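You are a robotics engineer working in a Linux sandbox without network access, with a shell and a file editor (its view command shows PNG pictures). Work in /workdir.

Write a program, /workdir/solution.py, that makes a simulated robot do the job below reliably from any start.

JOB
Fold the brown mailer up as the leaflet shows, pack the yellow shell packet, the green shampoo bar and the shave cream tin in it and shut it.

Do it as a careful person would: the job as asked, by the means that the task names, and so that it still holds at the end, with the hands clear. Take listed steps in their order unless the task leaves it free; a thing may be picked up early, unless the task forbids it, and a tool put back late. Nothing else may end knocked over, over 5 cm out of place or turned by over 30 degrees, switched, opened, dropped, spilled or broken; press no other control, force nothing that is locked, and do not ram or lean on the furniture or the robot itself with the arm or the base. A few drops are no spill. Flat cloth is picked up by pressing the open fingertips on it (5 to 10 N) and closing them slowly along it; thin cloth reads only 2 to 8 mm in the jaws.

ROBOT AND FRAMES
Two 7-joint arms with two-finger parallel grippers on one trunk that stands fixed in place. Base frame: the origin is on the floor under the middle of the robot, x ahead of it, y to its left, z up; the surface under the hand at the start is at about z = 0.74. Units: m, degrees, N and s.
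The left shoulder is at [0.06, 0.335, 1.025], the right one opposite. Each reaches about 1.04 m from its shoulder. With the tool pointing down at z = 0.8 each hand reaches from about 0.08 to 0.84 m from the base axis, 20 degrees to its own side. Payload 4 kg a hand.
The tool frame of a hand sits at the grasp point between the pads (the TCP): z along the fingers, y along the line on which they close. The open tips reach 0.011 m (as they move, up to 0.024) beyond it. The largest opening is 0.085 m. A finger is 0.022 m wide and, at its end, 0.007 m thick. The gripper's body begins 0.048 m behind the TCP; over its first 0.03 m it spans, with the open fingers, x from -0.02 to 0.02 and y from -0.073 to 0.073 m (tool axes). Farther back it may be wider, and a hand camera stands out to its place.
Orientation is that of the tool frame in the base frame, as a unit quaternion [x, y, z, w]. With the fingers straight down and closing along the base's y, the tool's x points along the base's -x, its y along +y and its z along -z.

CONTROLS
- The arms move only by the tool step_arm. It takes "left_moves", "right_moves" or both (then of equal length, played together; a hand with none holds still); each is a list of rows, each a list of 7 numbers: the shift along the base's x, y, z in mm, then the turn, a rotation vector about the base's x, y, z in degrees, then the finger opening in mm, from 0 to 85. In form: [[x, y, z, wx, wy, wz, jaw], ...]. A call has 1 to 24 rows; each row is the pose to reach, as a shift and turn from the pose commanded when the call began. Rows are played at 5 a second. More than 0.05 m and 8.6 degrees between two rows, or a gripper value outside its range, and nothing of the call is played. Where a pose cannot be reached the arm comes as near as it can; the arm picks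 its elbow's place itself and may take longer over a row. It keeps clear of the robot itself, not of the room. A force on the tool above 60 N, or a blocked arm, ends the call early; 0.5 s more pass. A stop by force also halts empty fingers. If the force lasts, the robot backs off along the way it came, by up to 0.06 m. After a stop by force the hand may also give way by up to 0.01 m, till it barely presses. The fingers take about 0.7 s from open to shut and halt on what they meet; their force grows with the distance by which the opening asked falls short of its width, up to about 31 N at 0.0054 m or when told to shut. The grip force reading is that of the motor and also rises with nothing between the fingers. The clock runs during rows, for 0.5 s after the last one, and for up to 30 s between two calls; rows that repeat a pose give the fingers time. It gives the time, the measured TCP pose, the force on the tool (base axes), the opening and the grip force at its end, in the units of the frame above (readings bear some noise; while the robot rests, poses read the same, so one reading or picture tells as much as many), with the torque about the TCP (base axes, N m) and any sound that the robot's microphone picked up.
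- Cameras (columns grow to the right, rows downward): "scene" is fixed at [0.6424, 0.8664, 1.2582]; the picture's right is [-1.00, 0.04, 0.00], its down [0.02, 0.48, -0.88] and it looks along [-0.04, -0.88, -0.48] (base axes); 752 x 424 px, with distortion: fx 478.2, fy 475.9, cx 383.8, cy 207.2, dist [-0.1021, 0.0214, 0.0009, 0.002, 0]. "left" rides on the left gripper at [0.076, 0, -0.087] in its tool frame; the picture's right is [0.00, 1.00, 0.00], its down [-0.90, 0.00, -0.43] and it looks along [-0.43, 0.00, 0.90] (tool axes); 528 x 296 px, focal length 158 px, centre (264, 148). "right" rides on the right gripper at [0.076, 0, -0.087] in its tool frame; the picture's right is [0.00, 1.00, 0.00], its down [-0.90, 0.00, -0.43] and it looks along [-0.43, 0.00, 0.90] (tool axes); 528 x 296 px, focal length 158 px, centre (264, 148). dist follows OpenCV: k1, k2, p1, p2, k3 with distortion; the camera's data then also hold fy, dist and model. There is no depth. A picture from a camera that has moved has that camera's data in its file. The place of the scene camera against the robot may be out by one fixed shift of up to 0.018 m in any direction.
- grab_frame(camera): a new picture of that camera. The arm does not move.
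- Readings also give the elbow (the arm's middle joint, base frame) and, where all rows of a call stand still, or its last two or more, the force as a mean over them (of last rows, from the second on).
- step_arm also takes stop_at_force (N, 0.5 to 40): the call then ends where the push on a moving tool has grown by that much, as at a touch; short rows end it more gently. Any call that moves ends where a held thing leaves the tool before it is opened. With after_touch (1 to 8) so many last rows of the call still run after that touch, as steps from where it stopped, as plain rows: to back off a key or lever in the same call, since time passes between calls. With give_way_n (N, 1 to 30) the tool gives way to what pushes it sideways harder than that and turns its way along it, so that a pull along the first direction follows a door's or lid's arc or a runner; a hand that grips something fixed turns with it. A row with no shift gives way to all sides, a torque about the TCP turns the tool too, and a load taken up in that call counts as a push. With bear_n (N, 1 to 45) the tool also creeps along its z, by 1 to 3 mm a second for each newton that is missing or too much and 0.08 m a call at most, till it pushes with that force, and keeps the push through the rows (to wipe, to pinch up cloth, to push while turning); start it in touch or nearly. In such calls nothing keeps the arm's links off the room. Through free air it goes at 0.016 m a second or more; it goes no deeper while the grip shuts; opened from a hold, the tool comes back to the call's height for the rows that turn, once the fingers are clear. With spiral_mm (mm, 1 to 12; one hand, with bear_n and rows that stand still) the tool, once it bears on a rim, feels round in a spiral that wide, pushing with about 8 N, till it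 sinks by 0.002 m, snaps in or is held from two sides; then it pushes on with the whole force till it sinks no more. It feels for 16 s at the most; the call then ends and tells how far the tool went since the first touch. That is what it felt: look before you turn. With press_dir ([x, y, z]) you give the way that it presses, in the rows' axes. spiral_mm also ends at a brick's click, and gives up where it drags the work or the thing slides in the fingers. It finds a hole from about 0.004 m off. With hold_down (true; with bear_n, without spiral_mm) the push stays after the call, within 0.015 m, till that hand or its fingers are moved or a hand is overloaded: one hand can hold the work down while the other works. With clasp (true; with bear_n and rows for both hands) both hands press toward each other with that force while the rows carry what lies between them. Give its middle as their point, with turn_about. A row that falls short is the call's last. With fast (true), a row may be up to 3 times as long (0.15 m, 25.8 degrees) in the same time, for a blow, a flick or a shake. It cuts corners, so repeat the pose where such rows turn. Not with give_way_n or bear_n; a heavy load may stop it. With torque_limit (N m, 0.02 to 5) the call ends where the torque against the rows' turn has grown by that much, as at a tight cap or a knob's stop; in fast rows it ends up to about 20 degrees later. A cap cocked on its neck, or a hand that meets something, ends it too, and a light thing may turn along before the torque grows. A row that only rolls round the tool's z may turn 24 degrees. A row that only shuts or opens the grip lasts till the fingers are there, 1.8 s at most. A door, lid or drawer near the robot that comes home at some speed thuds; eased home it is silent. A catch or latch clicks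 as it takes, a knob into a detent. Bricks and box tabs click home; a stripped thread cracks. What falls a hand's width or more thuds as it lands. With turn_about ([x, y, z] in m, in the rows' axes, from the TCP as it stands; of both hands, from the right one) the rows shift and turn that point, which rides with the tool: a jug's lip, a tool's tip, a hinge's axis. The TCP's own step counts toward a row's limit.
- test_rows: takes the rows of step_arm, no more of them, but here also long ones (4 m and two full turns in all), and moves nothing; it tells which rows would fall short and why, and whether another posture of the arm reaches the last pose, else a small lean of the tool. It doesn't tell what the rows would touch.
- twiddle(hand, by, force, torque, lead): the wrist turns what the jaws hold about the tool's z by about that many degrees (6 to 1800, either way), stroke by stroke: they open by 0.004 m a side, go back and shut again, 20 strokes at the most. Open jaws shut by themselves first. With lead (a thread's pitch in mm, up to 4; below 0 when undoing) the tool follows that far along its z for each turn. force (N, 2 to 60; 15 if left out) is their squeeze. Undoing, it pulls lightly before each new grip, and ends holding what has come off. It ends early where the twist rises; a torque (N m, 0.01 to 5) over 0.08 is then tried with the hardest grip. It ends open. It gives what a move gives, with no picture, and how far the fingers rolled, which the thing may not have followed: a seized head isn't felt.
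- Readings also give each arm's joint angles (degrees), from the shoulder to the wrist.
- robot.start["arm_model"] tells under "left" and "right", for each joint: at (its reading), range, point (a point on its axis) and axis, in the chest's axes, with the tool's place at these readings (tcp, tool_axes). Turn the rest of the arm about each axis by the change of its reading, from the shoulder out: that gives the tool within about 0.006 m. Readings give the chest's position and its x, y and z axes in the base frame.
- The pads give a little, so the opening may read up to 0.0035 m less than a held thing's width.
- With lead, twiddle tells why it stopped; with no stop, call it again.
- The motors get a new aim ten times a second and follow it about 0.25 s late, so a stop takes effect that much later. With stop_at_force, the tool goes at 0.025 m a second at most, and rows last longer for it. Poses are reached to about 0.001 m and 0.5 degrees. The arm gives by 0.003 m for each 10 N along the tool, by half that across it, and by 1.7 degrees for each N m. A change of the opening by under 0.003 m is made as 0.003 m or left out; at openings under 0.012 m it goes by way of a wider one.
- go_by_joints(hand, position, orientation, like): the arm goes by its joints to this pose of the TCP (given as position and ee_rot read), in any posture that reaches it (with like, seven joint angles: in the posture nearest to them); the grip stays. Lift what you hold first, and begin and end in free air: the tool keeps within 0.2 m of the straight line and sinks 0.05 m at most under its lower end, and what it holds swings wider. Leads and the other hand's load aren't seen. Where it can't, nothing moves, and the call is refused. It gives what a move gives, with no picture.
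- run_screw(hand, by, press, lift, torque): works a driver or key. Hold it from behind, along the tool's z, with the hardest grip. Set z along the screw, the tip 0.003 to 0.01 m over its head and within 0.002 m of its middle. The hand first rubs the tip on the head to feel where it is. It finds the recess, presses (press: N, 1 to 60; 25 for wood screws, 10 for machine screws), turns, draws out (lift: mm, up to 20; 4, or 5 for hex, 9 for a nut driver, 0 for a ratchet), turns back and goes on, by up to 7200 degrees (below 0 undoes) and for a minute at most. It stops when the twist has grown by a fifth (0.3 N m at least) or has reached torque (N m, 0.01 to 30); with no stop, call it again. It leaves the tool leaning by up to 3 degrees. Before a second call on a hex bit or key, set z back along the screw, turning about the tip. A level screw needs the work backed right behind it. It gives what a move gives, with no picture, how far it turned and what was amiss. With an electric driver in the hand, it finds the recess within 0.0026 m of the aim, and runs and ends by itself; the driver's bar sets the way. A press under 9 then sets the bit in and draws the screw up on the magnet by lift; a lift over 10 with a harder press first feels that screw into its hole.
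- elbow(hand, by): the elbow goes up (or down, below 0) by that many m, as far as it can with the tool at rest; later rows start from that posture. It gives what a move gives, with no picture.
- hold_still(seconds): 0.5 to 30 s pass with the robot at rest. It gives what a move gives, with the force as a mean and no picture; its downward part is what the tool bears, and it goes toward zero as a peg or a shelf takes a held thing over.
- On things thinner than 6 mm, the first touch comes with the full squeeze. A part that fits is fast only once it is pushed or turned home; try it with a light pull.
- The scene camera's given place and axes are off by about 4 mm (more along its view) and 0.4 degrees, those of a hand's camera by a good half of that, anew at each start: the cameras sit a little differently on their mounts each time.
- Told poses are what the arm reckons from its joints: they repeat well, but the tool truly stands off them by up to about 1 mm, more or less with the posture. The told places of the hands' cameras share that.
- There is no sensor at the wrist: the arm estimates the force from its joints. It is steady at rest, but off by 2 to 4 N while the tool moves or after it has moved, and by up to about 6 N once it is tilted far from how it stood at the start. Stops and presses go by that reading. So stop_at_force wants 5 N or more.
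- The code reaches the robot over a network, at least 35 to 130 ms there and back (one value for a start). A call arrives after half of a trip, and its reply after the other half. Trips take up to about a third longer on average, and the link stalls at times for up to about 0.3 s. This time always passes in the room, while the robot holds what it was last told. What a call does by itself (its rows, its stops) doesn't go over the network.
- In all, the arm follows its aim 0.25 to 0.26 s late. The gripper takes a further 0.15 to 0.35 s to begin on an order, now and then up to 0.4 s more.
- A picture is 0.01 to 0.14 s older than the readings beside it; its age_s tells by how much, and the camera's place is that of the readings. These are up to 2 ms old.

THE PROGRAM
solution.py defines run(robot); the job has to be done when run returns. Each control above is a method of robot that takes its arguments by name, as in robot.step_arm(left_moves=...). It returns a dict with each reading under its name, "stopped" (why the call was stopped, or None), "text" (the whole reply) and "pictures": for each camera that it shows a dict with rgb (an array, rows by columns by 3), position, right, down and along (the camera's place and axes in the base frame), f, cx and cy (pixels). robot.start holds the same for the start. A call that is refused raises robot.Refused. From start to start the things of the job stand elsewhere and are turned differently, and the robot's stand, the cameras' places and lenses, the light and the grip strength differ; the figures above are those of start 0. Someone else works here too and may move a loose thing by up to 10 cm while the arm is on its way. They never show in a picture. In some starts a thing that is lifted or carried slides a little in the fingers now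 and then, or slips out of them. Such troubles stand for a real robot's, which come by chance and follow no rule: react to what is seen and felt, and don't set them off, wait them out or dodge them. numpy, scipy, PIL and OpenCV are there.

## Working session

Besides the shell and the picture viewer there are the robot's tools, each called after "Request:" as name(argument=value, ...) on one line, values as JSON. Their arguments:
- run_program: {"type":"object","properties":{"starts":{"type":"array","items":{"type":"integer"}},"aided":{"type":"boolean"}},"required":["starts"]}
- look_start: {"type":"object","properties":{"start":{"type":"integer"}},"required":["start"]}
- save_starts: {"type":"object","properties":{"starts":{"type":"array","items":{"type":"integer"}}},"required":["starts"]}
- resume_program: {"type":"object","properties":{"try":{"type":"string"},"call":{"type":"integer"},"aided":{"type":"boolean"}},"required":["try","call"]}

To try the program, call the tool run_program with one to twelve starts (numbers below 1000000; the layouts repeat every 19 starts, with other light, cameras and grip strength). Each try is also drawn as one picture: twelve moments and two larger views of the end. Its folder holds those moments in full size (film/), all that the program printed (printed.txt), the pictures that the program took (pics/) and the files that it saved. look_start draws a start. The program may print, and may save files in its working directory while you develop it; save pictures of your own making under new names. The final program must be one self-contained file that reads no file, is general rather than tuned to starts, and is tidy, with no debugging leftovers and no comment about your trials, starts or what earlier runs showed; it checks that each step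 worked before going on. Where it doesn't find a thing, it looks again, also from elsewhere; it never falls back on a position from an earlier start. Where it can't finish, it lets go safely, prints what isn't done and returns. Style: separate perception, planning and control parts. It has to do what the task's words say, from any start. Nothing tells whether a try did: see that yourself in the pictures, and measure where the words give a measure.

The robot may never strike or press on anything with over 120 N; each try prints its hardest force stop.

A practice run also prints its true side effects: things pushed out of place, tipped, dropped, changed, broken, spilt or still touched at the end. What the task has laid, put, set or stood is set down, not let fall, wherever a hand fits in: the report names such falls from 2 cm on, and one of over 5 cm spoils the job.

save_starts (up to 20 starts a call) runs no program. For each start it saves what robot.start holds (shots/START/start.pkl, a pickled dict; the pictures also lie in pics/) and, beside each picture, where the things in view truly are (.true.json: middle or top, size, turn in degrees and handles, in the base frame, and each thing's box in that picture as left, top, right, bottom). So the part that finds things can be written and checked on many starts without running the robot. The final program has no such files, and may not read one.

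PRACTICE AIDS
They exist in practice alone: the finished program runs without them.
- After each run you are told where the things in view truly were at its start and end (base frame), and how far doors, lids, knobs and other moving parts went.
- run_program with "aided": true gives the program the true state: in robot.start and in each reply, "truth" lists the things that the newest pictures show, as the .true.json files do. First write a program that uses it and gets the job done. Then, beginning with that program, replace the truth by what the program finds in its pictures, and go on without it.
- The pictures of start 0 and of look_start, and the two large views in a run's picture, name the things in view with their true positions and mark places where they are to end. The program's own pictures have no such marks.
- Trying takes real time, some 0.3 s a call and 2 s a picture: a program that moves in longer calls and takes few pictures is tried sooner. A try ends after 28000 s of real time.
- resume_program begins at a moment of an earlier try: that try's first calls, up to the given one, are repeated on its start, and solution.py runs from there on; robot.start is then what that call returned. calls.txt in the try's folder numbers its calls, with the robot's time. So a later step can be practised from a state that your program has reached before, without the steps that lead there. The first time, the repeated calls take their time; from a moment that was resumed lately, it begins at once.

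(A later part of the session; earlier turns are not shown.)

Request:
run_program(starts=[7,3,10,1,12], aided=true)

```text
start 7: the program ran to its end; ended at 39 s after 16 calls; force stops 0; side effects: none; picture: runs/041_start7/film.png
truly, at the start (base frame, m): brown mailer middle [0.562, 0.131, 0.741], turned -18.0 degrees; yellow shell packet middle [0.574, -0.14, 0.756], turned 86.0 degrees; brown mailer inside top [0.563, 0.135, 0.743], turned -18.0 degrees; green shampoo bar middle [0.654, -0.146, 0.756], turned 86.0 degrees; shave cream tin middle [0.734, -0.152, 0.756], turned 86.0 degrees; brown goods board middle [0.654, -0.146, 0.744], turned 86.0 degrees; brown mailer left outer wall middle [0.434, 0.172, 0.741], turned to -0.0 degrees (shut 90.0, open 0.0); brown mailer front wall middle [0.533, 0.041, 0.741], turned to 0.0 degrees (shut 90.0, open 0.0); brown mailer left front ear middle [0.418, 0.079, 0.741], turned to -0.0 degrees (shut 90.0, open 0.0); brown mailer left wall top middle [0.397, 0.184, 0.741], turned to -0.0 degrees (shut 90.0, open 0.0); brown mailer right front ear middle [0.649, 0.006, 0.741], turned to -0.0 degrees (shut 90.0, open 0.0); brown mailer left inner wall middle [0.36, 0.195, 0.741], turned to -0.0 degrees (shut 90.0, open 0.0); brown mailer left back ear middle [0.474, 0.257, 0.741], turned to 0.0 degrees (shut 90.0, open 0.0); brown mailer back wall middle [0.59, 0.222, 0.741], turned to -0.0 degrees (shut 90.0, open 0.0); brown mailer left lid wing middle [0.51, 0.344, 0.741], turned to 0.0 degrees (shut 90.0, open 0.0); brown mailer right outer wall middle [0.689, 0.091, 0.741], turned to -0.0 degrees (shut 90.0, open 0.0)
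truly, at the end (base frame, m): brown mailer middle [0.513, 0.183, 0.742], turned -20.0 degrees; yellow shell packet middle [0.574, -0.14, 0.756], turned 86.0 degrees; brown mailer inside top [0.515, 0.187, 0.743], turned -20.0 degrees; green shampoo bar middle [0.654, -0.146, 0.756], turned 86.0 degrees; shave cream tin middle [0.734, -0.152, 0.756], turned 86.0 degrees; brown mailer back wall middle [0.545, 0.273, 0.742], turned to -0.0 degrees (shut 90.0, open 0.0); brown mailer left outer wall middle [0.387, 0.228, 0.742], turned to 0.0 degrees (shut 90.0, open 0.0); brown mailer left back ear middle [0.43, 0.312, 0.742], turned to 0.0 degrees (shut 90.0, open 0.0); brown mailer front wall middle [0.482, 0.095, 0.742], turned to 0.0 degrees (shut 90.0, open 0.0); brown mailer left wall top middle [0.35, 0.241, 0.742], turned to 0.0 degrees (shut 90.0, open 0.0); brown mailer left front ear middle [0.368, 0.136, 0.742], turned to 0.0 degrees (shut 90.0, open 0.0); brown mailer right back ear middle [0.659, 0.23, 0.742], turned to 0.0 degrees (shut 90.0, open 0.0); brown mailer right outer wall middle [0.639, 0.138, 0.742], turned to 0.0 degrees (shut 90.0, open 0.0); brown mailer lid middle [0.576, 0.36, 0.742], turned to -0.0 degrees (shut 90.0, open 0.0); brown mailer right front ear middle [0.596, 0.055, 0.742], turned to 0.0 degrees (shut 90.0, open 0.0); brown mailer left lid wing middle [0.469, 0.398, 0.742], turned to 0.0 degrees (shut 90.0, open 0.0)
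truly, parts that move: brown mailer left outer wall turns from 90 (shut) to 0 (open) degrees: -0 at the start, -0 to -0 on the way, 0 at the end; brown mailer front wall turns from 90 (shut) to 0 (open) degrees: 0 at the start, 0 to 0 on the way, 0 at the end; brown mailer left front ear turns from 90 (shut) to 0 (open) degrees: -0 at the start, -0 to -0 on the way, 0 at the end; brown mailer left wall top turns from 90 (shut) to 0 (open) degrees: -0 at the start, -0 to -0 on the way, 0 at the end; brown mailer right front ear turns from 90 (shut) to 0 (open) degrees: -0 at the start, -0 to -0 on the way, 0 at the end; brown mailer left inner wall turns from 90 (shut) to 0 (open) degrees: -0 at the start, -0 to -0 on the way, -0 at the end; brown mailer left back ear turns from 90 (shut) to 0 (open) degrees: 0 at the start, 0 to 0 on the way, 0 at the end; brown mailer back wall turns from 90 (shut) to 0 (open) degrees: -0 at the start, -0 to -0 on the way, -0 at the end
Giving up because the mailer cannot be made out. Not done: slide the mailer to where both hands reach it; fold the front wall up; fold the back wall up; fold the ears in; roll the right wall over; roll the left wall over; pack the yellow shell packet; pack the green shampoo bar; pack the shave cream tin; fold the wings and the tuck flap in; shut the lid.

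start 3: the program ran to its end; ended at 254 s after 144 calls; force stops 0; side effects: none; picture: runs/041_start3/film.png
truly, at the start (base frame, m): brown mailer middle [0.435, 0.073, 0.741], turned -133.0 degrees; yellow shell packet middle [0.391, -0.268, 0.756], turned 56.0 degrees; brown mailer inside top [0.438, 0.07, 0.743], turned -133.0 degrees; green shampoo bar middle [0.458, -0.313, 0.756], turned 56.0 degrees; shave cream tin middle [0.524, -0.358, 0.756], turned 56.0 degrees; brown goods board middle [0.458, -0.313, 0.744], turned 56.0 degrees; brown mailer right outer wall middle [0.344, -0.025, 0.741], turned to -0.0 degrees (shut 90.0, open 0.0); brown mailer right front ear middle [0.284, 0.048, 0.741], turned to -0.0 degrees (shut 90.0, open 0.0); brown mailer right wall top middle [0.317, -0.053, 0.741], turned to 0.0 degrees (shut 90.0, open 0.0); brown mailer right back ear middle [0.42, -0.079, 0.741], turned to 0.0 degrees (shut 90.0, open 0.0); brown mailer front wall middle [0.366, 0.137, 0.741], turned to 0.0 degrees (shut 90.0, open 0.0); brown mailer back wall middle [0.504, 0.009, 0.741], turned to -0.0 degrees (shut 90.0, open 0.0); brown mailer right inner wall middle [0.291, -0.081, 0.741], turned to 0.0 degrees (shut 90.0, open 0.0); brown mailer right lid wing middle [0.495, -0.138, 0.741], turned to 0.0 degrees (shut 90.0, open 0.0); brown mailer lid middle [0.572, -0.055, 0.741], turned to -0.0 degrees (shut 90.0, open 0.0); brown mailer left outer wall middle [0.526, 0.171, 0.741], turned to -0.0 degrees (shut 90.0, open 0.0)
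truly, at the end (base frame, m): brown mailer middle [0.446, 0.146, 0.741], turned -94.0 degrees; brown mailer inside top [0.45, 0.145, 0.743], turned -94.0 degrees; green shampoo bar middle [0.458, -0.313, 0.756], turned 56.0 degrees; shave cream tin middle [0.524, -0.358, 0.756], turned 56.0 degrees; brown mailer right front ear middle [0.355, 0.038, 0.773], turned to -44.6 degrees (shut 90.0, open 0.0); brown mailer right wall top middle [0.432, -0.027, 0.742], turned to -0.2 degrees (shut 90.0, open 0.0); brown mailer lid middle [0.522, 0.14, 0.869], turned to -4.5 degrees (shut 90.0, open 0.0); brown mailer right inner wall middle [0.429, -0.065, 0.742], turned to 0.2 degrees (shut 90.0, open 0.0); brown mailer left lid wing middle [0.531, 0.253, 0.869], turned to 0.0 degrees (shut 90.0, open 0.0); brown mailer right outer wall middle [0.435, 0.012, 0.742], turned to 0.0 degrees (shut 90.0, open 0.0); brown mailer left front ear middle [0.416, 0.246, 0.779], turned to 83.9 degrees (shut 90.0, open 0.0); brown mailer left back ear middle [0.49, 0.241, 0.778], turned to 81.7 degrees (shut 90.0, open 0.0); brown mailer front wall middle [0.382, 0.15, 0.776], turned to 82.3 degrees (shut 90.0, open 0.0); brown mailer back wall middle [0.508, 0.141, 0.777], turned to 84.0 degrees (shut 90.0, open 0.0); brown mailer tuck flap middle [0.538, 0.138, 0.956], turned to 0.5 degrees (shut 90.0, open 0.0); brown mailer right back ear middle [0.475, 0.043, 0.778], turned to 78.1 degrees (shut 90.0, open 0.0)
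truly, parts that move: brown mailer right outer wall turns from 90 (shut) to 0 (open) degrees: -0 at the start, -0 to 0.2 on the way, 0 at the end; brown mailer right front ear turns from 90 (shut) to 0 (open) degrees: -0 at the start, -78.8 to -0 on the way, -44.6 at the end; brown mailer right wall top turns from 90 (shut) to 0 (open) degrees: 0 at the start, -0.3 to 0.1 on the way, -0.2 at the end; brown mailer right back ear turns from 90 (shut) to 0 (open) degrees: 0 at the start, -75.7 to 138 on the way, 78.1 at the end; brown mailer front wall turns from 90 (shut) to 0 (open) degrees: 0 at the start, 0 to 163.1 on the way, 82.3 at the end; brown mailer back wall turns from 90 (shut) to 0 (open) degrees: -0 at the start, -0 to 161.7 on the way, 84 at the end; brown mailer right inner wall turns from 90 (shut) to 0 (open) degrees: 0 at the start, 0 to 0.3 on the way, 0.2 at the end; brown mailer right lid wing turns from 90 (shut) to 0 (open) degrees: 0 at the start, 0 to 0 on the way, 0 at the end
Giving up because a pose is out of reach. Not done: fold the ears in; roll the right wall over; roll the left wall over; pack the yellow shell packet; pack the green shampoo bar; pack the shave cream tin; fold the wings and the tuck flap in; shut the lid.
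The hands could not be drawn clear: a pose is out of reach.

start 10: the program ran to its end; ended at 73 s after 41 calls; force stops 0; side effects: kit box front is still touched; picture: runs/041_start10/film.png
truly, at the start (base frame, m): brown mailer middle [0.444, 0.263, 0.741], turned -93.0 degrees; yellow shell packet middle [0.555, -0.192, 0.756], turned -152.0 degrees; brown mailer inside top [0.448, 0.262, 0.743], turned -93.0 degrees; green shampoo bar middle [0.517, -0.121, 0.756], turned -152.0 degrees; shave cream tin middle [0.479, -0.051, 0.756], turned -152.0 degrees; brown mailer back wall middle [0.538, 0.258, 0.741], turned to -0.0 degrees (shut 90.0, open 0.0); brown mailer left outer wall middle [0.45, 0.396, 0.741], turned to -0.0 degrees (shut 90.0, open 0.0); brown mailer front wall middle [0.349, 0.267, 0.741], turned to 0.0 degrees (shut 90.0, open 0.0); brown mailer left back ear middle [0.543, 0.379, 0.741], turned to 0.0 degrees (shut 90.0, open 0.0); brown goods board middle [0.517, -0.121, 0.744], turned -152.0 degrees; brown mailer left front ear middle [0.357, 0.389, 0.741], turned to -0.0 degrees (shut 90.0, open 0.0); brown mailer left wall top middle [0.452, 0.435, 0.741], turned to 0.0 degrees (shut 90.0, open 0.0); brown mailer right outer wall middle [0.437, 0.129, 0.741], turned to -0.0 degrees (shut 90.0, open 0.0); brown mailer left inner wall middle [0.454, 0.473, 0.741], turned to 0.0 degrees (shut 90.0, open 0.0); brown mailer right back ear middle [0.53, 0.137, 0.741], turned to 0.0 degrees (shut 90.0, open 0.0); brown mailer right inner wall middle [0.433, 0.052, 0.741], turned to 0.0 degrees (shut 90.0, open 0.0)
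truly, at the end (base frame, m): brown mailer middle [0.464, 0.297, 0.746], turned -90.0 degrees; yellow shell packet middle [0.555, -0.192, 0.756], turned -152.0 degrees; brown mailer inside top [0.468, 0.297, 0.747], turned -90.0 degrees; green shampoo bar middle [0.517, -0.121, 0.756], turned -152.0 degrees; shave cream tin middle [0.479, -0.051, 0.756], turned -152.0 degrees; brown mailer front wall middle [0.37, 0.297, 0.757], turned to 9.9 degrees (shut 90.0, open 0.0); brown mailer right front ear middle [0.372, 0.175, 0.757], turned to 0.0 degrees (shut 90.0, open 0.0); brown mailer back wall middle [0.558, 0.298, 0.742], turned to 2.1 degrees (shut 90.0, open 0.0); brown mailer right outer wall middle [0.464, 0.163, 0.746], turned to 0.0 degrees (shut 90.0, open 0.0); brown mailer right back ear middle [0.557, 0.176, 0.742], turned to 0.1 degrees (shut 90.0, open 0.0); brown mailer left back ear middle [0.556, 0.419, 0.742], turned to 0.0 degrees (shut 90.0, open 0.0); brown mailer left front ear middle [0.371, 0.418, 0.757], turned to 0.0 degrees (shut 90.0, open 0.0); brown mailer left outer wall middle [0.463, 0.431, 0.746], turned to -0.0 degrees (shut 90.0, open 0.0); brown mailer lid middle [0.651, 0.298, 0.741], turned to 1.1 degrees (shut 90.0, open 0.0); brown mailer right wall top middle [0.464, 0.124, 0.746], turned to 0.1 degrees (shut 90.0, open 0.0); brown mailer left wall top middle [0.463, 0.47, 0.746], turned to 0.1 degrees (shut 90.0, open 0.0)
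truly, parts that move: brown mailer back wall turns from 90 (shut) to 0 (open) degrees: -0 at the start, -0 to 2.6 on the way, 2.1 at the end; brown mailer left outer wall turns from 90 (shut) to 0 (open) degrees: -0 at the start, -0 to -0 on the way, -0 at the end; brown mailer front wall turns from 90 (shut) to 0 (open) degrees: 0 at the start, 0 to 23.8 on the way, 9.9 at the end; brown mailer left back ear turns from 90 (shut) to 0 (open) degrees: 0 at the start, 0 to 0 on the way, 0 at the end; brown mailer left front ear turns from 90 (shut) to 0 (open) degrees: -0 at the start, -0 to -0 on the way, 0 at the end; brown mailer left wall top turns from 90 (shut) to 0 (open) degrees: 0 at the start, 0 to 0.1 on the way, 0.1 at the end; brown mailer right outer wall turns from 90 (shut) to 0 (open) degrees: -0 at the start, -0 to -0 on the way, 0 at the end; brown mailer left inner wall turns from 90 (shut) to 0 (open) degrees: 0 at the start, 0 to 0 on the way, -0 at the end
Giving up because a pose is out of reach. Not done: fold the front wall up; fold the back wall up; fold the ears in; roll the right wall over; roll the left wall over; pack the yellow shell packet; pack the green shampoo bar; pack the shave cream tin; fold the wings and the tuck flap in; shut the lid.
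The hands could not be drawn clear: a pose is out of reach.

start 1: the program ran to its end; ended at 338 s after 181 calls; force stops 0; side effects: none; picture: runs/041_start1/film.png
truly, at the start (base frame, m): brown mailer middle [0.418, 0.198, 0.741], turned -70.0 degrees; yellow shell packet middle [0.439, -0.275, 0.756], turned 100.0 degrees; brown mailer inside top [0.422, 0.2, 0.743], turned -70.0 degrees; green shampoo bar middle [0.518, -0.262, 0.756], turned 100.0 degrees; shave cream tin middle [0.597, -0.248, 0.756], turned 100.0 degrees; brown goods board middle [0.518, -0.262, 0.744], turned 100.0 degrees; brown mailer front wall middle [0.33, 0.165, 0.741], turned to 0.0 degrees (shut 90.0, open 0.0); brown mailer back wall middle [0.507, 0.231, 0.741], turned to -0.0 degrees (shut 90.0, open 0.0); brown mailer right outer wall middle [0.465, 0.073, 0.741], turned to -0.0 degrees (shut 90.0, open 0.0); brown mailer right front ear middle [0.373, 0.052, 0.741], turned to -0.0 degrees (shut 90.0, open 0.0); brown mailer right back ear middle [0.548, 0.117, 0.741], turned to 0.0 degrees (shut 90.0, open 0.0); brown mailer right wall top middle [0.478, 0.036, 0.741], turned to 0.0 degrees (shut 90.0, open 0.0); brown mailer left outer wall middle [0.372, 0.324, 0.741], turned to -0.0 degrees (shut 90.0, open 0.0); brown mailer right inner wall middle [0.492, 0.0, 0.741], turned to 0.0 degrees (shut 90.0, open 0.0); brown mailer left front ear middle [0.289, 0.28, 0.741], turned to -0.0 degrees (shut 90.0, open 0.0); brown mailer left back ear middle [0.463, 0.344, 0.741], turned to 0.0 degrees (shut 90.0, open 0.0)
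truly, at the end (base frame, m): brown mailer middle [0.478, 0.144, 0.741], turned -88.0 degrees; yellow shell packet middle [0.439, -0.275, 0.756], turned 100.0 degrees; brown mailer inside top [0.482, 0.144, 0.743], turned -88.0 degrees; green shampoo bar middle [0.518, -0.262, 0.756], turned 100.0 degrees; shave cream tin middle [0.597, -0.248, 0.756], turned 100.0 degrees; brown mailer lid middle [0.554, 0.146, 0.869], turned to -5.9 degrees (shut 90.0, open 0.0); brown mailer left lid wing middle [0.55, 0.26, 0.869], turned to 0.0 degrees (shut 90.0, open 0.0); brown mailer front wall middle [0.416, 0.141, 0.777], turned to 85.0 degrees (shut 90.0, open 0.0); brown mailer back wall middle [0.54, 0.146, 0.777], turned to 84.9 degrees (shut 90.0, open 0.0); brown mailer left front ear middle [0.413, 0.263, 0.776], turned to 3.7 degrees (shut 90.0, open 0.0); brown mailer left back ear middle [0.533, 0.267, 0.776], turned to 4.5 degrees (shut 90.0, open 0.0); brown mailer tuck flap middle [0.571, 0.147, 0.956], turned to 0.5 degrees (shut 90.0, open 0.0); brown mailer right wall top middle [0.481, 0.048, 0.813], turned to 76.2 degrees (shut 90.0, open 0.0); brown mailer left outer wall middle [0.473, 0.278, 0.742], turned to 0.1 degrees (shut 90.0, open 0.0); brown mailer right lid wing middle [0.558, 0.033, 0.869], turned to 0.0 degrees (shut 90.0, open 0.0); brown mailer right inner wall middle [0.481, 0.052, 0.779], turned to 103.1 degrees (shut 90.0, open 0.0)
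truly, parts that move: brown mailer front wall turns from 90 (shut) to 0 (open) degrees: 0 at the start, 0 to 163.1 on the way, 85 at the end; brown mailer back wall turns from 90 (shut) to 0 (open) degrees: -0 at the start, -0 to 162.3 on the way, 84.9 at the end; brown mailer right outer wall turns from 90 (shut) to 0 (open) degrees: -0 at the start, -0 to 90.4 on the way, 89.7 at the end; brown mailer right front ear turns from 90 (shut) to 0 (open) degrees: -0 at the start, -78.8 to 143.5 on the way, 89.5 at the end; brown mailer right back ear turns from 90 (shut) to 0 (open) degrees: 0 at the start, -77.8 to 139.6 on the way, 89.5 at the end; brown mailer right wall top turns from 90 (shut) to 0 (open) degrees: 0 at the start, -0.3 to 93.5 on the way, 76.2 at the end; brown mailer left outer wall turns from 90 (shut) to 0 (open) degrees: -0 at the start, -5.4 to 0.2 on the way, 0.1 at the end; brown mailer right inner wall turns from 90 (shut) to 0 (open) degrees: 0 at the start, 0 to 109.7 on the way, 103.1 at the end
Giving up because the mailer cannot be made out. Not done: roll the right wall over; roll the left wall over; pack the yellow shell packet; pack the green shampoo bar; pack the shave cream tin; fold the wings and the tuck flap in; shut the lid.

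start 12: the program ran to its end; ended at 301 s after 161 calls; force stops 0; side effects: none; picture: runs/041_start12/film.png
truly, at the start (base frame, m): brown mailer middle [0.478, 0.144, 0.741], turned -90.0 degrees; yellow shell packet middle [0.511, -0.252, 0.756], turned 84.0 degrees; brown mailer inside top [0.482, 0.144, 0.743], turned -90.0 degrees; green shampoo bar middle [0.591, -0.26, 0.756], turned 84.0 degrees; shave cream tin middle [0.67, -0.268, 0.756], turned 84.0 degrees; brown goods board middle [0.591, -0.26, 0.744], turned 84.0 degrees; brown mailer front wall middle [0.384, 0.145, 0.741], turned to 0.0 degrees (shut 90.0, open 0.0); brown mailer right front ear middle [0.384, 0.024, 0.741], turned to -0.0 degrees (shut 90.0, open 0.0); brown mailer right outer wall middle [0.477, 0.01, 0.741], turned to -0.0 degrees (shut 90.0, open 0.0); brown mailer back wall middle [0.573, 0.144, 0.741], turned to -0.0 degrees (shut 90.0, open 0.0); brown mailer right inner wall middle [0.477, -0.067, 0.741], turned to 0.0 degrees (shut 90.0, open 0.0); brown mailer left front ear middle [0.386, 0.266, 0.741], turned to -0.0 degrees (shut 90.0, open 0.0); brown mailer left outer wall middle [0.479, 0.278, 0.741], turned to -0.0 degrees (shut 90.0, open 0.0); brown mailer right wall top middle [0.477, -0.028, 0.741], turned to 0.0 degrees (shut 90.0, open 0.0); brown mailer right back ear middle [0.571, 0.023, 0.741], turned to 0.0 degrees (shut 90.0, open 0.0); brown mailer left back ear middle [0.572, 0.265, 0.741], turned to 0.0 degrees (shut 90.0, open 0.0)
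truly, at the end (base frame, m): brown mailer middle [0.469, 0.128, 0.741], turned -90.0 degrees; yellow shell packet middle [0.511, -0.252, 0.756], turned 84.0 degrees; brown mailer inside top [0.473, 0.128, 0.743], turned -90.0 degrees; green shampoo bar middle [0.591, -0.26, 0.756], turned 84.0 degrees; shave cream tin middle [0.67, -0.268, 0.756], turned 84.0 degrees; brown mailer lid middle [0.547, 0.127, 0.868], turned to -6.1 degrees (shut 90.0, open 0.0); brown mailer left lid wing middle [0.548, 0.241, 0.869], turned to 0.0 degrees (shut 90.0, open 0.0); brown mailer front wall middle [0.407, 0.128, 0.777], turned to 84.4 degrees (shut 90.0, open 0.0); brown mailer back wall middle [0.532, 0.128, 0.777], turned to 84.4 degrees (shut 90.0, open 0.0); brown mailer left front ear middle [0.41, 0.25, 0.776], turned to 4.7 degrees (shut 90.0, open 0.0); brown mailer left back ear middle [0.53, 0.249, 0.776], turned to 4.5 degrees (shut 90.0, open 0.0); brown mailer tuck flap middle [0.565, 0.127, 0.956], turned to 0.5 degrees (shut 90.0, open 0.0); brown mailer right wall top middle [0.469, 0.033, 0.813], turned to 75.7 degrees (shut 90.0, open 0.0); brown mailer left outer wall middle [0.47, 0.262, 0.742], turned to 0.0 degrees (shut 90.0, open 0.0); brown mailer right lid wing middle [0.546, 0.014, 0.868], turned to 0.0 degrees (shut 90.0, open 0.0); brown mailer right inner wall middle [0.469, 0.037, 0.779], turned to 103.6 degrees (shut 90.0, open 0.0)
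truly, parts that move: brown mailer front wall turns from 90 (shut) to 0 (open) degrees: 0 at the start, 0 to 163.2 on the way, 84.4 at the end; brown mailer right front ear turns from 90 (shut) to 0 (open) degrees: -0 at the start, -78.8 to 140.2 on the way, 89.5 at the end; brown mailer right outer wall turns from 90 (shut) to 0 (open) degrees: -0 at the start, -0 to 90.6 on the way, 89.7 at the end; brown mailer back wall turns from 90 (shut) to 0 (open) degrees: -0 at the start, -0 to 162.3 on the way, 84.4 at the end; brown mailer right inner wall turns from 90 (shut) to 0 (open) degrees: 0 at the start, 0 to 110.6 on the way, 103.6 at the end; brown mailer left front ear turns from 90 (shut) to 0 (open) degrees: -0 at the start, -78.8 to 21.4 on the way, 4.7 at the end; brown mailer left outer wall turns from 90 (shut) to 0 (open) degrees: -0 at the start, -5.6 to -0 on the way, 0 at the end; brown mailer right wall top turns from 90 (shut) to 0 (open) degrees: 0 at the start, -0.3 to 89.6 on the way, 75.7 at the end
Giving up because the tabs of the right wall do not click in. Not done: roll the right wall over; roll the left wall over; pack the yellow shell packet; pack the green shampoo bar; pack the shave cream tin; fold the wings and the tuck flap in; shut the lid.
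```

```bash
cd /workdir; cat runs/041_start7/log.txt; echo; cat runs/041_start10/log.txt
```

```text
== 0 find the mailer and the goods (call 0, 0s real)
#3 20s l:[500 250 200] F[1 -1 2] w85 r:[470 -170 200] F[1 0 1] w85 
 L1 blank [560.4 130.9 -17.6] err [1. 0.9 0.]
 L2 yellow [573.5 -139.6 748.] [0.5 -0.4 -0.5 0.3] 0
 L3 green [655.9 -145.7 748.] [-1.9 -0.3 -0. -0.3] 0
== 1 slide the mailer to where both hands reach it (call 5, 21s real)
#6 24s r:[3 -315 200] F[2 1 0] w85 l:[0 20 110] F[-2 -2 2] w0 [0. -0.5 -0.2] 
 L4 ag0.99 n344 sp[0.2 0.2 0.1] err [0.3 -0.3 -0.2]
#9 26s l:[0 20 8] F[0 0 2] w0 [0.3 -0.3 -0.2] 
#10 28s l:[0 19 3] F[-2 0 10] w0 [0.5 -0.3 -0.2] 
#11 31s l:[-75 63 3] F[6 0 6] w0 [-60.5 34.8 -2.2] 
#12 33s l:[-1 17 137] F[1 1 0] w0 [31.6 28.1 70.4] 
 L5 ag0.08 n28 sp[1.4 0.7 0.4] err [88.3 -50.8 69.6]
FAIL the mailer cannot be made out
#15 37s l:[0 18 257] F[0 0 -2] w10 [31.6 28.1 70.4] 
#16 39s r:[385 -15 321] F[0 0 0] w85 [31.6 28.1 70.4] 
END 57s real [513.1 183.4 -19.6] LO0 F0 LFE0 LT0 RFE0 LI-0 LBE0 B-0 LW0 RO0 LID-0 T-0 RBE0 RT-0

== 0 find the mailer and the goods (call 0, 0s real)
#3 20s l:[500 250 201] F[0 1 0] w85 r:[470 -170 200] F[0 0 1] w85 
 L1 blank [440.6 261.3 -92.8] err [-1.4 3. -0.]
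 L2 yellow [552.9 -190.8 748.] [2.1 -1.2 -0.5 -1.] 0
 L3 green [515.9 -121.1 748.] [1.1 0.1 -0. 0.1] 0
== 1 slide the mailer to where both hands reach it (call 5, 21s real)
#6 24s l:[-133 0 109] F[1 0 0] w0 r:[133 0 110] F[0 0 -1] w0 [-0.3 0.1 0.2] 
 L4 ag0.90 n445 sp[0.1 0.2 0.] err [-0.8 0.8 0.2]
#9 26s l:[-133 0 8] F[0 0 0] w0 r:[133 0 8] F[0 0 0] w0 [-0.8 0.8 0.2] 
#10 27s l:[-133 0 2] F[-1 -3 10] w0 r:[134 0 3] F[3 -5 12] w0 [-0.8 0.8 0.2] 
#11 30s l:[-171 -2 2] F[4 1 10] w0 r:[94 10 3] F[1 -5 10] w0 [-35.7 5.2 2.] 
#12 32s l:[-133 -1 139] F[2 1 0] w0 r:[134 0 138] F[-1 0 1] w0 [2.9 0.6 -0.9] 
 L5 ag0.91 n534 sp[0.1 0.2 0.] err [-1.2 0.9 0.2]
#15 36s l:[-150 20 110] F[0 0 1] w85 r:[150 0 109] F[-1 0 1] w85 [-1.2 0.9 0.2] 
#19 42s l:[-240 20 110] F[1 -1 1] w85 r:[240 0 111] F[-1 -2 1] w85 [-1.1 1. 0.1] 
== 2 fold the front wall up (call 21, 60s real)
#22 46s l:[-60 46 103] F[1 -1 0] w85 r:[139 -130 90] F[0 0 1] w30 [0. 0.6 0.2] 
#23 48s l:[0 34 61] F[2 -1 0] w85 [0. 0.6 0.2] 
 L6 ag0.87 n319 sp[0.2 0.2 0.1] err [-0.5 0.3 0.2]
#26 49s l:[0 25 12] F[1 -2 0] w85 [-0.5 0.3 0.2] 
#27 50s l:[0 26 6] F[1 -1 2] w85 [-0.5 0.3 0.2] 
#28 52s l:[0 26 6] F[0 -8 29] w86 [-0.5 0.4 0.1] 
#29 53s l:[1 25 5] F[0 -1 29] w86 [-0.5 0.4 0.1] 
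#30 55s r:[37 -149 54] F[-1 -1 0] w30 [-0.5 0.4 0.1] 
 L7 ag0.78 n240 sp[0.2 0.3 0.1] err [-0.8 1.3 0.6]
#33 56s r:[35 -148 6] F[0 0 0] w30 [-0.7 1.2 0.7] 
#34 58s r:[35 -141 0] F[0 -9 1] w30 [-0.7 1.2 0.7] 
#35 61s r:[35 -140 5] F[-1 -9 0] w30 [-0.7 1.2 0.7] F7
#36 63s r:[36 -139 5] F[0 -10 4] w30 [-0.7 1.3 0.6] 
#37 ! right hand out of reach, approached as far as the arm can: row 12 (row 12: the arm would meet the other arm; short by 0.0 m and 3.0 degrees)
#37 66s r:[37 -134 6] F[-1 -7 0] w30 [-0.6 1.3 0.8] F15
#38 ! right hand out of reach, approached as far as the arm can: row 3 (row 3: the arm would meet the other arm; short by 0.012 m and 0.0 degrees)
#38 68s r:[54 -121 12] F[-3 -5 -2] w0 [0.4 3.1 1.7] F24
FAIL a pose is out of reach
#39 ! stopped in row 6 (right hand): the held thing left the tool;
#40 71s l:[0 51 113] F[2 -1 0] w85 [1.8 13.4 2.6] B2 F10
#41 ! right hand out of reach, approached as far as the arm can: row 4 (row 4: the arm would meet the other arm; short by 0.019 m and 0.0 degrees)
#41 72s r:[55 -119 14] F[-2 -3 0] w10 [-1. 15.2 1.8] 
END 122s real [463.6 297. -89.8] B2 LO-0 F10 LBE0 LFE0 LT0 RO0 LI-0 RBE0 RI-0 LID1 RW0 RT0 LW0 RFE0
```

```bash
cd /workdir; cat runs/041_start1/log.txt | cut -c1-190
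```

```text
== 0 find the mailer and the goods (call 0, 0s real)
#3 20s l:[500 250 200] F[-1 0 0] w85 r:[470 -170 200] F[0 1 2] w85 
 L1 blank [417.6 195.9 -69.4] err [-1.9 1.4 -0.3]
 L2 yellow [437.9 -277.5 748.] [1.1 2.5 -0.5 0.9] 0
 L3 green [518.9 -262.3 748.] [-0.9 0.3 -0. 0.4] 0
== 1 slide the mailer to where both hands reach it (call 5, 22s real)
#6 25s l:[-134 0 110] F[-1 -1 -1] w0 r:[120 -92 110] F[-1 0 1] w0 [0.1 -0.1 0.] 
 L4 ag0.98 n375 sp[0.2 0.2 0.] err [-0.7 0.2 0.2]
#9 27s l:[-133 0 8] F[-2 -1 0] w0 r:[120 -92 7] F[-2 0 1] w0 [-0.7 0.2 0.2] 
#10 28s l:[-133 1 3] F[-1 0 9] w0 r:[120 -92 2] F[0 -1 11] w0 [-0.7 0.2 0.2] 
#11 32s l:[-59 91 3] F[-4 -4 9] w0 r:[146 -82 2] F[-3 -2 11] w0 [50.1 38.7 -14.5] 
#12 34s l:[-132 1 139] F[0 0 -1] w0 r:[123 -91 138] F[-1 0 1] w0 [-13.3 -13. 5.6] 
 L5 ag0.99 n504 sp[0.1 0.2 0.] err [-0.6 -0.6 0.]
#15 36s l:[-134 0 109] F[0 0 0] w0 r:[133 0 110] F[-1 1 0] w0 [-0.7 -0.6 0.] 
 L6 ag0.99 n482 sp[0.1 0.2 0.] err [-0.8 -0.9 0.]
#18 38s l:[-133 -1 8] F[-1 -1 0] w0 r:[133 0 7] F[-1 -1 2] w0 [-0.7 -0.8 -0.] 
#19 40s l:[-133 0 2] F[-2 -3 10] w0 r:[132 0 2] F[1 -2 9] w0 [-0.8 -0.9 0.] 
#20 42s l:[-120 22 3] F[-4 -5 11] w0 r:[142 -1 2] F[-6 2 9] w0 [8.1 7.9 -3.7] 
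#21 44s l:[-132 1 139] F[-1 -1 -2] w0 r:[136 -1 137] F[0 0 1] w0 [-4.8 -3.2 1.8] 
 L7 ag0.99 n578 sp[0.1 0.2 0.] err [-0.6 -0.5 0.1]
#24 48s l:[-150 19 110] F[-1 0 0] w85 r:[150 0 110] F[-1 2 2] w85 [-0.6 -0.5 0.1] 
#28 55s l:[-240 20 110] F[-1 -1 0] w85 r:[240 1 110] F[-1 2 0] w85 [-0.6 -0.5 0.1] 
== 2 fold the front wall up (call 30, 94s real)
#31 59s l:[-60 45 102] F[-2 0 -1] w85 r:[140 -130 91] F[0 3 2] w30 [0.2 -0.2 0.] 
#32 61s l:[0 35 62] F[0 -1 0] w85 [0.2 -0.2 0.] 
 L8 ag0.95 n344 sp[0.1 0.2 0.1] err [-0.1 0.2 0.1]
#35 62s l:[0 26 12] F[-1 -1 -1] w85 [-0.1 0.2 0.1] 
#36 64s l:[0 26 7] F[-2 -2 0] w85 [-0.1 0.2 0.1] 
#37 65s l:[0 26 6] F[-6 -10 29] w86 [0. 0.3 -0.] 
#38 66s l:[0 26 6] F[-2 1 29] w86 [0. 0.3 -0.] 
#39 68s r:[36 -149 54] F[0 0 1] w30 [0. 0.3 -0.] 
 L9 ag0.84 n220 sp[0.2 0.3 0.1] err [-0.6 0.1 0.2]
#42 70s r:[36 -149 5] F[-1 0 1] w30 [-0.6 0.1 0.2] 
#43 72s r:[35 -142 1] F[1 -10 3] w30 [-0.6 0.1 0.2] 
#44 75s r:[35 -141 5] F[0 -10 -2] w30 [-0.6 0. 0.2] F7
#45 77s r:[36 -141 5] F[1 -9 3] w30 [-0.7 0.2 0.2] 
#46 80s r:[37 -133 7] F[0 -5 -3] w30 [-0.6 0.3 0.4] F17
#47 ! stopped in row 5 (right hand): the held thing left the tool;
#48 ! stopped in row 2 (right hand): the held thing left the tool;
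#49 86s r:[31 -100 47] F[2 -1 1] w0 [0.2 0.9 0.9] F59
 L10 ag0.78 n225 sp[0.2 0.4 0.1] err [-1.9 1. 0.] F60/59.0
#52 88s r:[30 -19 48] F[-1 -2 2] w0 [-1.9 1. 0.] F134
#53 89s r:[30 -7 34] F[6 -8 12] w0 [-1.9 1. 0.] F148 RFE-30 LFE-30
#55 96s r:[40 -110 100] F[-1 1 1] w0 [-1.9 1. 0.] F87 RFE-22 LFE-22
 L11 ag0.88 n306 sp[0.2 0.4 0.1] err [-1.3 0.9 0.1] F86/87.2 LFE-20/-21.6 RFE-20/-21.6
== 3 fold the back wall up (call 57, 192s real)
#58 101s l:[-114 225 51] F[0 0 0] w16 r:[40 -110 110] F[-1 -1 0] w85 [-2.1 -0. -0.1] 
#59 102s r:[0 -40 110] F[-2 0 -1] w85 [-2. -0.2 0.] 
 L12 ag0.94 n387 sp[0.2 0.3 0.1] err [-0.1 -0.7 0.2]
#62 105s r:[1 0 12] F[1 1 1] w85 [-0.1 -0.6 0.2] 
#63 106s r:[1 0 6] F[-1 0 1] w85 [-0.4 -0.4 0.1] 
#64 107s r:[-1 1 6] F[6 -6 26] w86 [-1.4 0.6 0.1] 
#65 108s r:[-1 1 6] F[2 2 33] w86 [-1.4 0.6 0.1] 
#66 110s l:[-101 270 55] F[-1 -1 -1] w20 [-1.4 0.6 0.1] 
 L13 ag0.80 n191 sp[0.2 0.2 0.1] err [0.1 -0.9 -0.]
#69 112s l:[-102 270 5] F[-1 -1 0] w20 [0.1 -0.9 -0.] 
#70 113s l:[-94 271 0] F[-6 -1 1] w20 [0.1 -0.7 -0.] 
#71 117s l:[-91 272 4] F[-6 -1 0] w20 [0.2 -0.7 -0.5] 
#72 119s l:[-90 270 5] F[-8 1 0] w20 [0. -0.7 -0.9] B2
#73 122s l:[-85 268 7] F[-4 -1 2] w20 [0. -0.7 -0.9] B4 LID3
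#74 125s l:[-61 209 139] F[-2 0 1] w0 [0. -0.7 -1.3] B41 LID11
 L14 ag0.76 n139 sp[0.2 0.6 0.1] err [-1. 0.1 -0.1] B49/41.4 LID0/10.5
#77 127s l:[-62 84 199] F[-1 -1 1] w0 [-1. 0.1 -0.1] B81
#78 130s l:[-62 227 118] F[-2 -3 0] w0 [-1. 0.1 -0.1] B39 LID2
#79 134s r:[204 -37 94] F[0 0 1] w85 [3. -8.9 0.4] B38
 L15 ag0.92 n392 sp[0.3 0.2 0.1] err [-0.3 -1.2 0.5]
#82 136s r:[200 -1 12] F[-2 1 1] w85 [0.3 -1.1 0.2] 
#83 138s r:[200 -1 6] F[0 1 2] w85 [0.6 -1.2 0.1] 
#84 139s r:[200 0 6] F[3 -5 28] w86 [0.6 -1.2 0.1] 
#85 140s r:[200 -1 6] F[-1 1 30] w86 [0.6 -1.2 0.1] 
#87 elbow left
#87 ! left hand out of reach, approached as far as the arm can: row 1
#88 150s l:[1 38 57] F[-1 0 1] w0 [0.6 -1.2 0.1] B116
#89 152s l:[1 18 44] F[-1 5 5] w0 [0.3 -2.2 0.5] B138 RBE-3 LBE-3
#90 156s l:[1 11 32] F[-3 2 28] w0 [0.3 -2.2 0.5] F82 B151 RBE-34 LBE-34 LID-1
#91 160s l:[1 6 23] F[-4 2 28] w0 [0.3 -2.2 0.5] F76 B162 RBE-75 LBE-75 LID-18
#92 164s l:[1 6 22] F[-4 2 29] w0 [0.3 -2.2 0.5] RBE-78 LBE-78
#93 166s l:[-2 80 50] F[-1 -1 -1] w0 [0.3 -2.2 0.5] B98 RBE-42 LBE-42 LID-6
#94 173s l:[-23 -50 55] F[-1 -1 1] w0 q6 [0.3 -2.5 0.6] F111
#95 175s l:[-23 -20 36] F[-2 -7 7] w0 q6 [0.5 -0.9 0.1] F146 RFE-24 LFE-24
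#96 179s l:[-23 -13 24] F[-3 -9 20] w0 q3 [0.5 -0.9 0.1] F162 RFE-72 LFE-72
#97 183s l:[-23 -12 22] F[-4 -11 25] w0 q2 [0.5 -0.9 0.1] RFE-79 LFE-79
#98 187s l:[-23 -12 22] F[-5 -11 26] w0 q2 [0.5 -0.9 0.1] 
#100 190s l:[-23 -84 56] F[-1 -1 0] w0 q-8 [0.5 -0.9 0.1] F98 RFE-45 LFE-45
#101 193s l:[-213 31 63] F[-2 -1 1] w0 [0.5 -1. 0.2] 
 L16 ag0.99 n227 sp[0.2 0.2 0.1] err [0.4 -0.6 0.] F99/97.5 B99/97.7 LID-6/-5.5 LFE-45/-44.6 LBE-42/-42.3 RFE-44/-44.6 RBE-44/-42.3
== 4 fold the ears in (call 103, 434s real)
#104 196s l:[-97 110 16] F[-2 -2 0] w0 [0.4 -0.6 0.] 
#105 199s l:[-90 36 15] F[-17 -1 2] w0 [8.2 -22. 5.6] B100 LO-3 LBE24
#107 205s l:[-178 34 31] F[0 -2 -1] w0 [7.8 -24.7 6.2] LO0 LBE5
 L17 ag0.90 n199 sp[0.2 0.2 0.1] err [0.1 0. -0.1] B101/100.5 LBE80/4.8
#111 elbow left
#111 ! left hand out of reach, approached as far as the arm can: row 1
#113 213s l:[-94 -110 16] F[0 -1 1] w0 q-7 [0.1 0.2 -0.2] 
#115 217s l:[-77 -34 16] F[-4 -3 1] w0 [5.6 26.3 -6.3] F113 RO2 LO-5 LFE16 LT2 LI2
#117 223s l:[-180 -34 31] F[0 -3 0] w0 [5.4 26.1 -6.6] RO-0 LO0 LFE4
 L18 ag0.81 n193 sp[0.2 0.2 0.1] err [0.3 -0.4 -0.1] F107/112.7 LFE80/3.8 LBE80/4.5
#120 228s l:[-170 -14 101] F[0 0 0] w12 [0.3 -0.4 -0.1] 
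#121 230s l:[-48 -4 60] F[-1 0 0] w12 [0.3 -0.3 -0.1] F98 B92
 L19 ag0.46 n67 sp[0.3 0.2 0.1] err [0.1 -0.3 -0.1] F107/97.7 LFE80/3.8 LBE80/4.5
#124 233s l:[-48 -4 12] F[0 -1 -2] w12 [0.1 -0.5 -0.] 
#125 234s l:[-48 -4 3] F[-1 -1 1] w12 [0.1 -0.4 -0.1] F92 B90
#126 236s l:[-48 -3 3] F[-4 -9 29] w13 [0.1 -0.4 -0.1] 
#127 237s l:[-48 -4 3] F[1 0 29] w13 [0.1 -0.4 -0.1] F90
#129 elbow right
#129 ! right hand out of reach, approached as far as the arm can: row 1
#131 elbow right
#131 ! right hand out of reach, approached as far as the arm can: row 1
#133 elbow right
#133 ! right hand out of reach, approached as far as the arm can: row 1
#134 252s r:[214 26 40] F[-1 0 0] w0 [0.1 -0.4 -0.1] 
 L20 ag0.62 n135 sp[0.3 0.4 0.1] err [-0.1 -0. 0.] LFE80/3.7 LBE80/4.5
#137 elbow right
#137 ! right hand out of reach, approached as far as the arm can: row 1
#138 256s r:[97 110 16] F[2 1 0] w0 [-0.7 -0. 0.] RBE-45
#139 259s r:[77 34 16] F[-1 1 -1] w0 [-0.9 -0.1 0.1] B87 RBE140
#142 elbow right
#142 ! right hand out of reach, approached as far as the arm can: row 1
#143 267s r:[178 34 30] F[0 -1 0] w0 [-0.7 -0. 0.] RBE80
 L21 ag0.45 n119 sp[0.4 0.6 0.1] err [0.1 0.1 -0.3] B114/86.4 LFE80/3.7 LBE80/4.5 RBE80/79.9
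#147 elbow right
#147 ! right hand out of reach, approached as far as the arm can: row 1
#149 274s r:[95 -110 16] F[2 1 1] w0 [-1.1 2.1 1.] 
#150 276s r:[77 -34 17] F[1 1 0] w0 [-1.1 2.3 1.1] F88 RFE143
#152 282s r:[180 -34 31] F[-2 2 -1] w0 [-1.1 2.1 1.] F85 RFE82
 L22 ag0.55 n99 sp[0.3 0.3 0.1] err [-0.4 -0.3 -0.1] F86/84.7 B115/86.4 LFE80/3.7 LBE80/4.5 RFE80/81.5
== 5 roll the right wall over (call 154, 651s real)
#155 285s r:[263 -1 55] F[1 0 0] w13 [-0.5 -0.2 -0.] 
 L23 ag0.57 n78 sp[0.4 0.3 0.1] err [-0.2 -0.3 0.] B115/86.4 LFE80/3.7 LBE80/4.5
#158 287s r:[264 -2 5] F[-1 0 1] w13 [-0.2 -0.4 -0.] 
#159 289s r:[257 -1 0] F[8 0 3] w13 [-0.2 -0.4 -0.] 
#160 293s r:[256 -2 5] F[8 0 0] w13 [-0.3 -0.6 -0.1] RT3 RI3
#161 295s r:[256 1 4] F[9 -4 4] w16 [-0.3 -0.2 0.1] 
#162 298s r:[245 2 8] F[-1 1 0] w16 [-0.4 -0.3 0.] RO6
#163 300s r:[178 0 94] F[1 0 -2] w0 [-0.2 -0.2 0.] B85 RO49 RBE82 RT8 RI7
 L24 ag0.34 n83 sp[0.5 0.6 0.1] err [-1.4 -1.3 -0.3] B115/84.5 LFE80/3.7 LBE80/4.5 RO54/48.8
#166 303s r:[105 0 62] F[3 1 -2] w0 [-1.4 -1.3 -0.3] RO90 RFE90 RBE90 RT-0 RI1
#168 ! stopped in row 3 (right hand): the held thing left the tool;
#169 310s r:[108 -9 96] F[0 2 -2] w0 [-1.4 -1.3 -0.3] RO86 RT2
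#170 313s r:[87 -6 71] F[3 1 5] w26 [-1.4 -1.3 -0.3] RO90 RT87 RI11
#171 317s r:[82 -8 26] F[-3 1 2] w37 [-1.4 -1.3 -0.3] RT92 RI60
#172 318s r:[85 -8 12] F[-3 0 4] w30 [-1.6 -1.3 -0.3] RI70
#173 320s r:[88 -8 12] F[-6 -1 3] w21 [-1.6 -1.3 -0.3] RT79 RI91
#174 322s r:[92 -8 12] F[-2 -1 5] w12 [-1.6 -1.3 -0.3] RT70 RI108
#175 324s r:[94 -8 12] F[-4 1 3] w9 [-1.6 -1.3 -0.3] RI110
#176 325s r:[96 -8 11] F[-1 -1 1] w24 [-1.6 -1.3 -0.3] RT76 RI103
#177 ! right hand out of reach, approached as far as the arm can: row 3 (row 3: the arm would meet the other arm; short by 0.023 m and 0.0 degrees)
#177 329s r:[96 -25 88] F[-2 0 2] w24 [-1.4 -1.3 -0.3] 
 L25 ag0.23 n24 sp[1.6 4.8 0.4] err [52.9 0.2 3.6] B115/84.9 LFE80/3.7 LBE80/4.5 RO49/89.7 RT0/76.1 RI84/103.1 RFE90/89.5 RBE-60/89.5
FAIL the mailer cannot be made out
#180 334s l:[-51 -13 108] F[-1 0 -1] w22 [-2.5 -2.2 -0.3] 
#181 338s r:[96 -50 204] F[-1 2 -1] w34 [-2.5 -2.2 -0.3] 
END 769s real [478. 144. -88.] F85 B85 RO90 RFE90 RBE90 RT76 LO0 RI103 LFE4 LBE4 LID-6 LW0 RW0 LT1 T0 LI1
```

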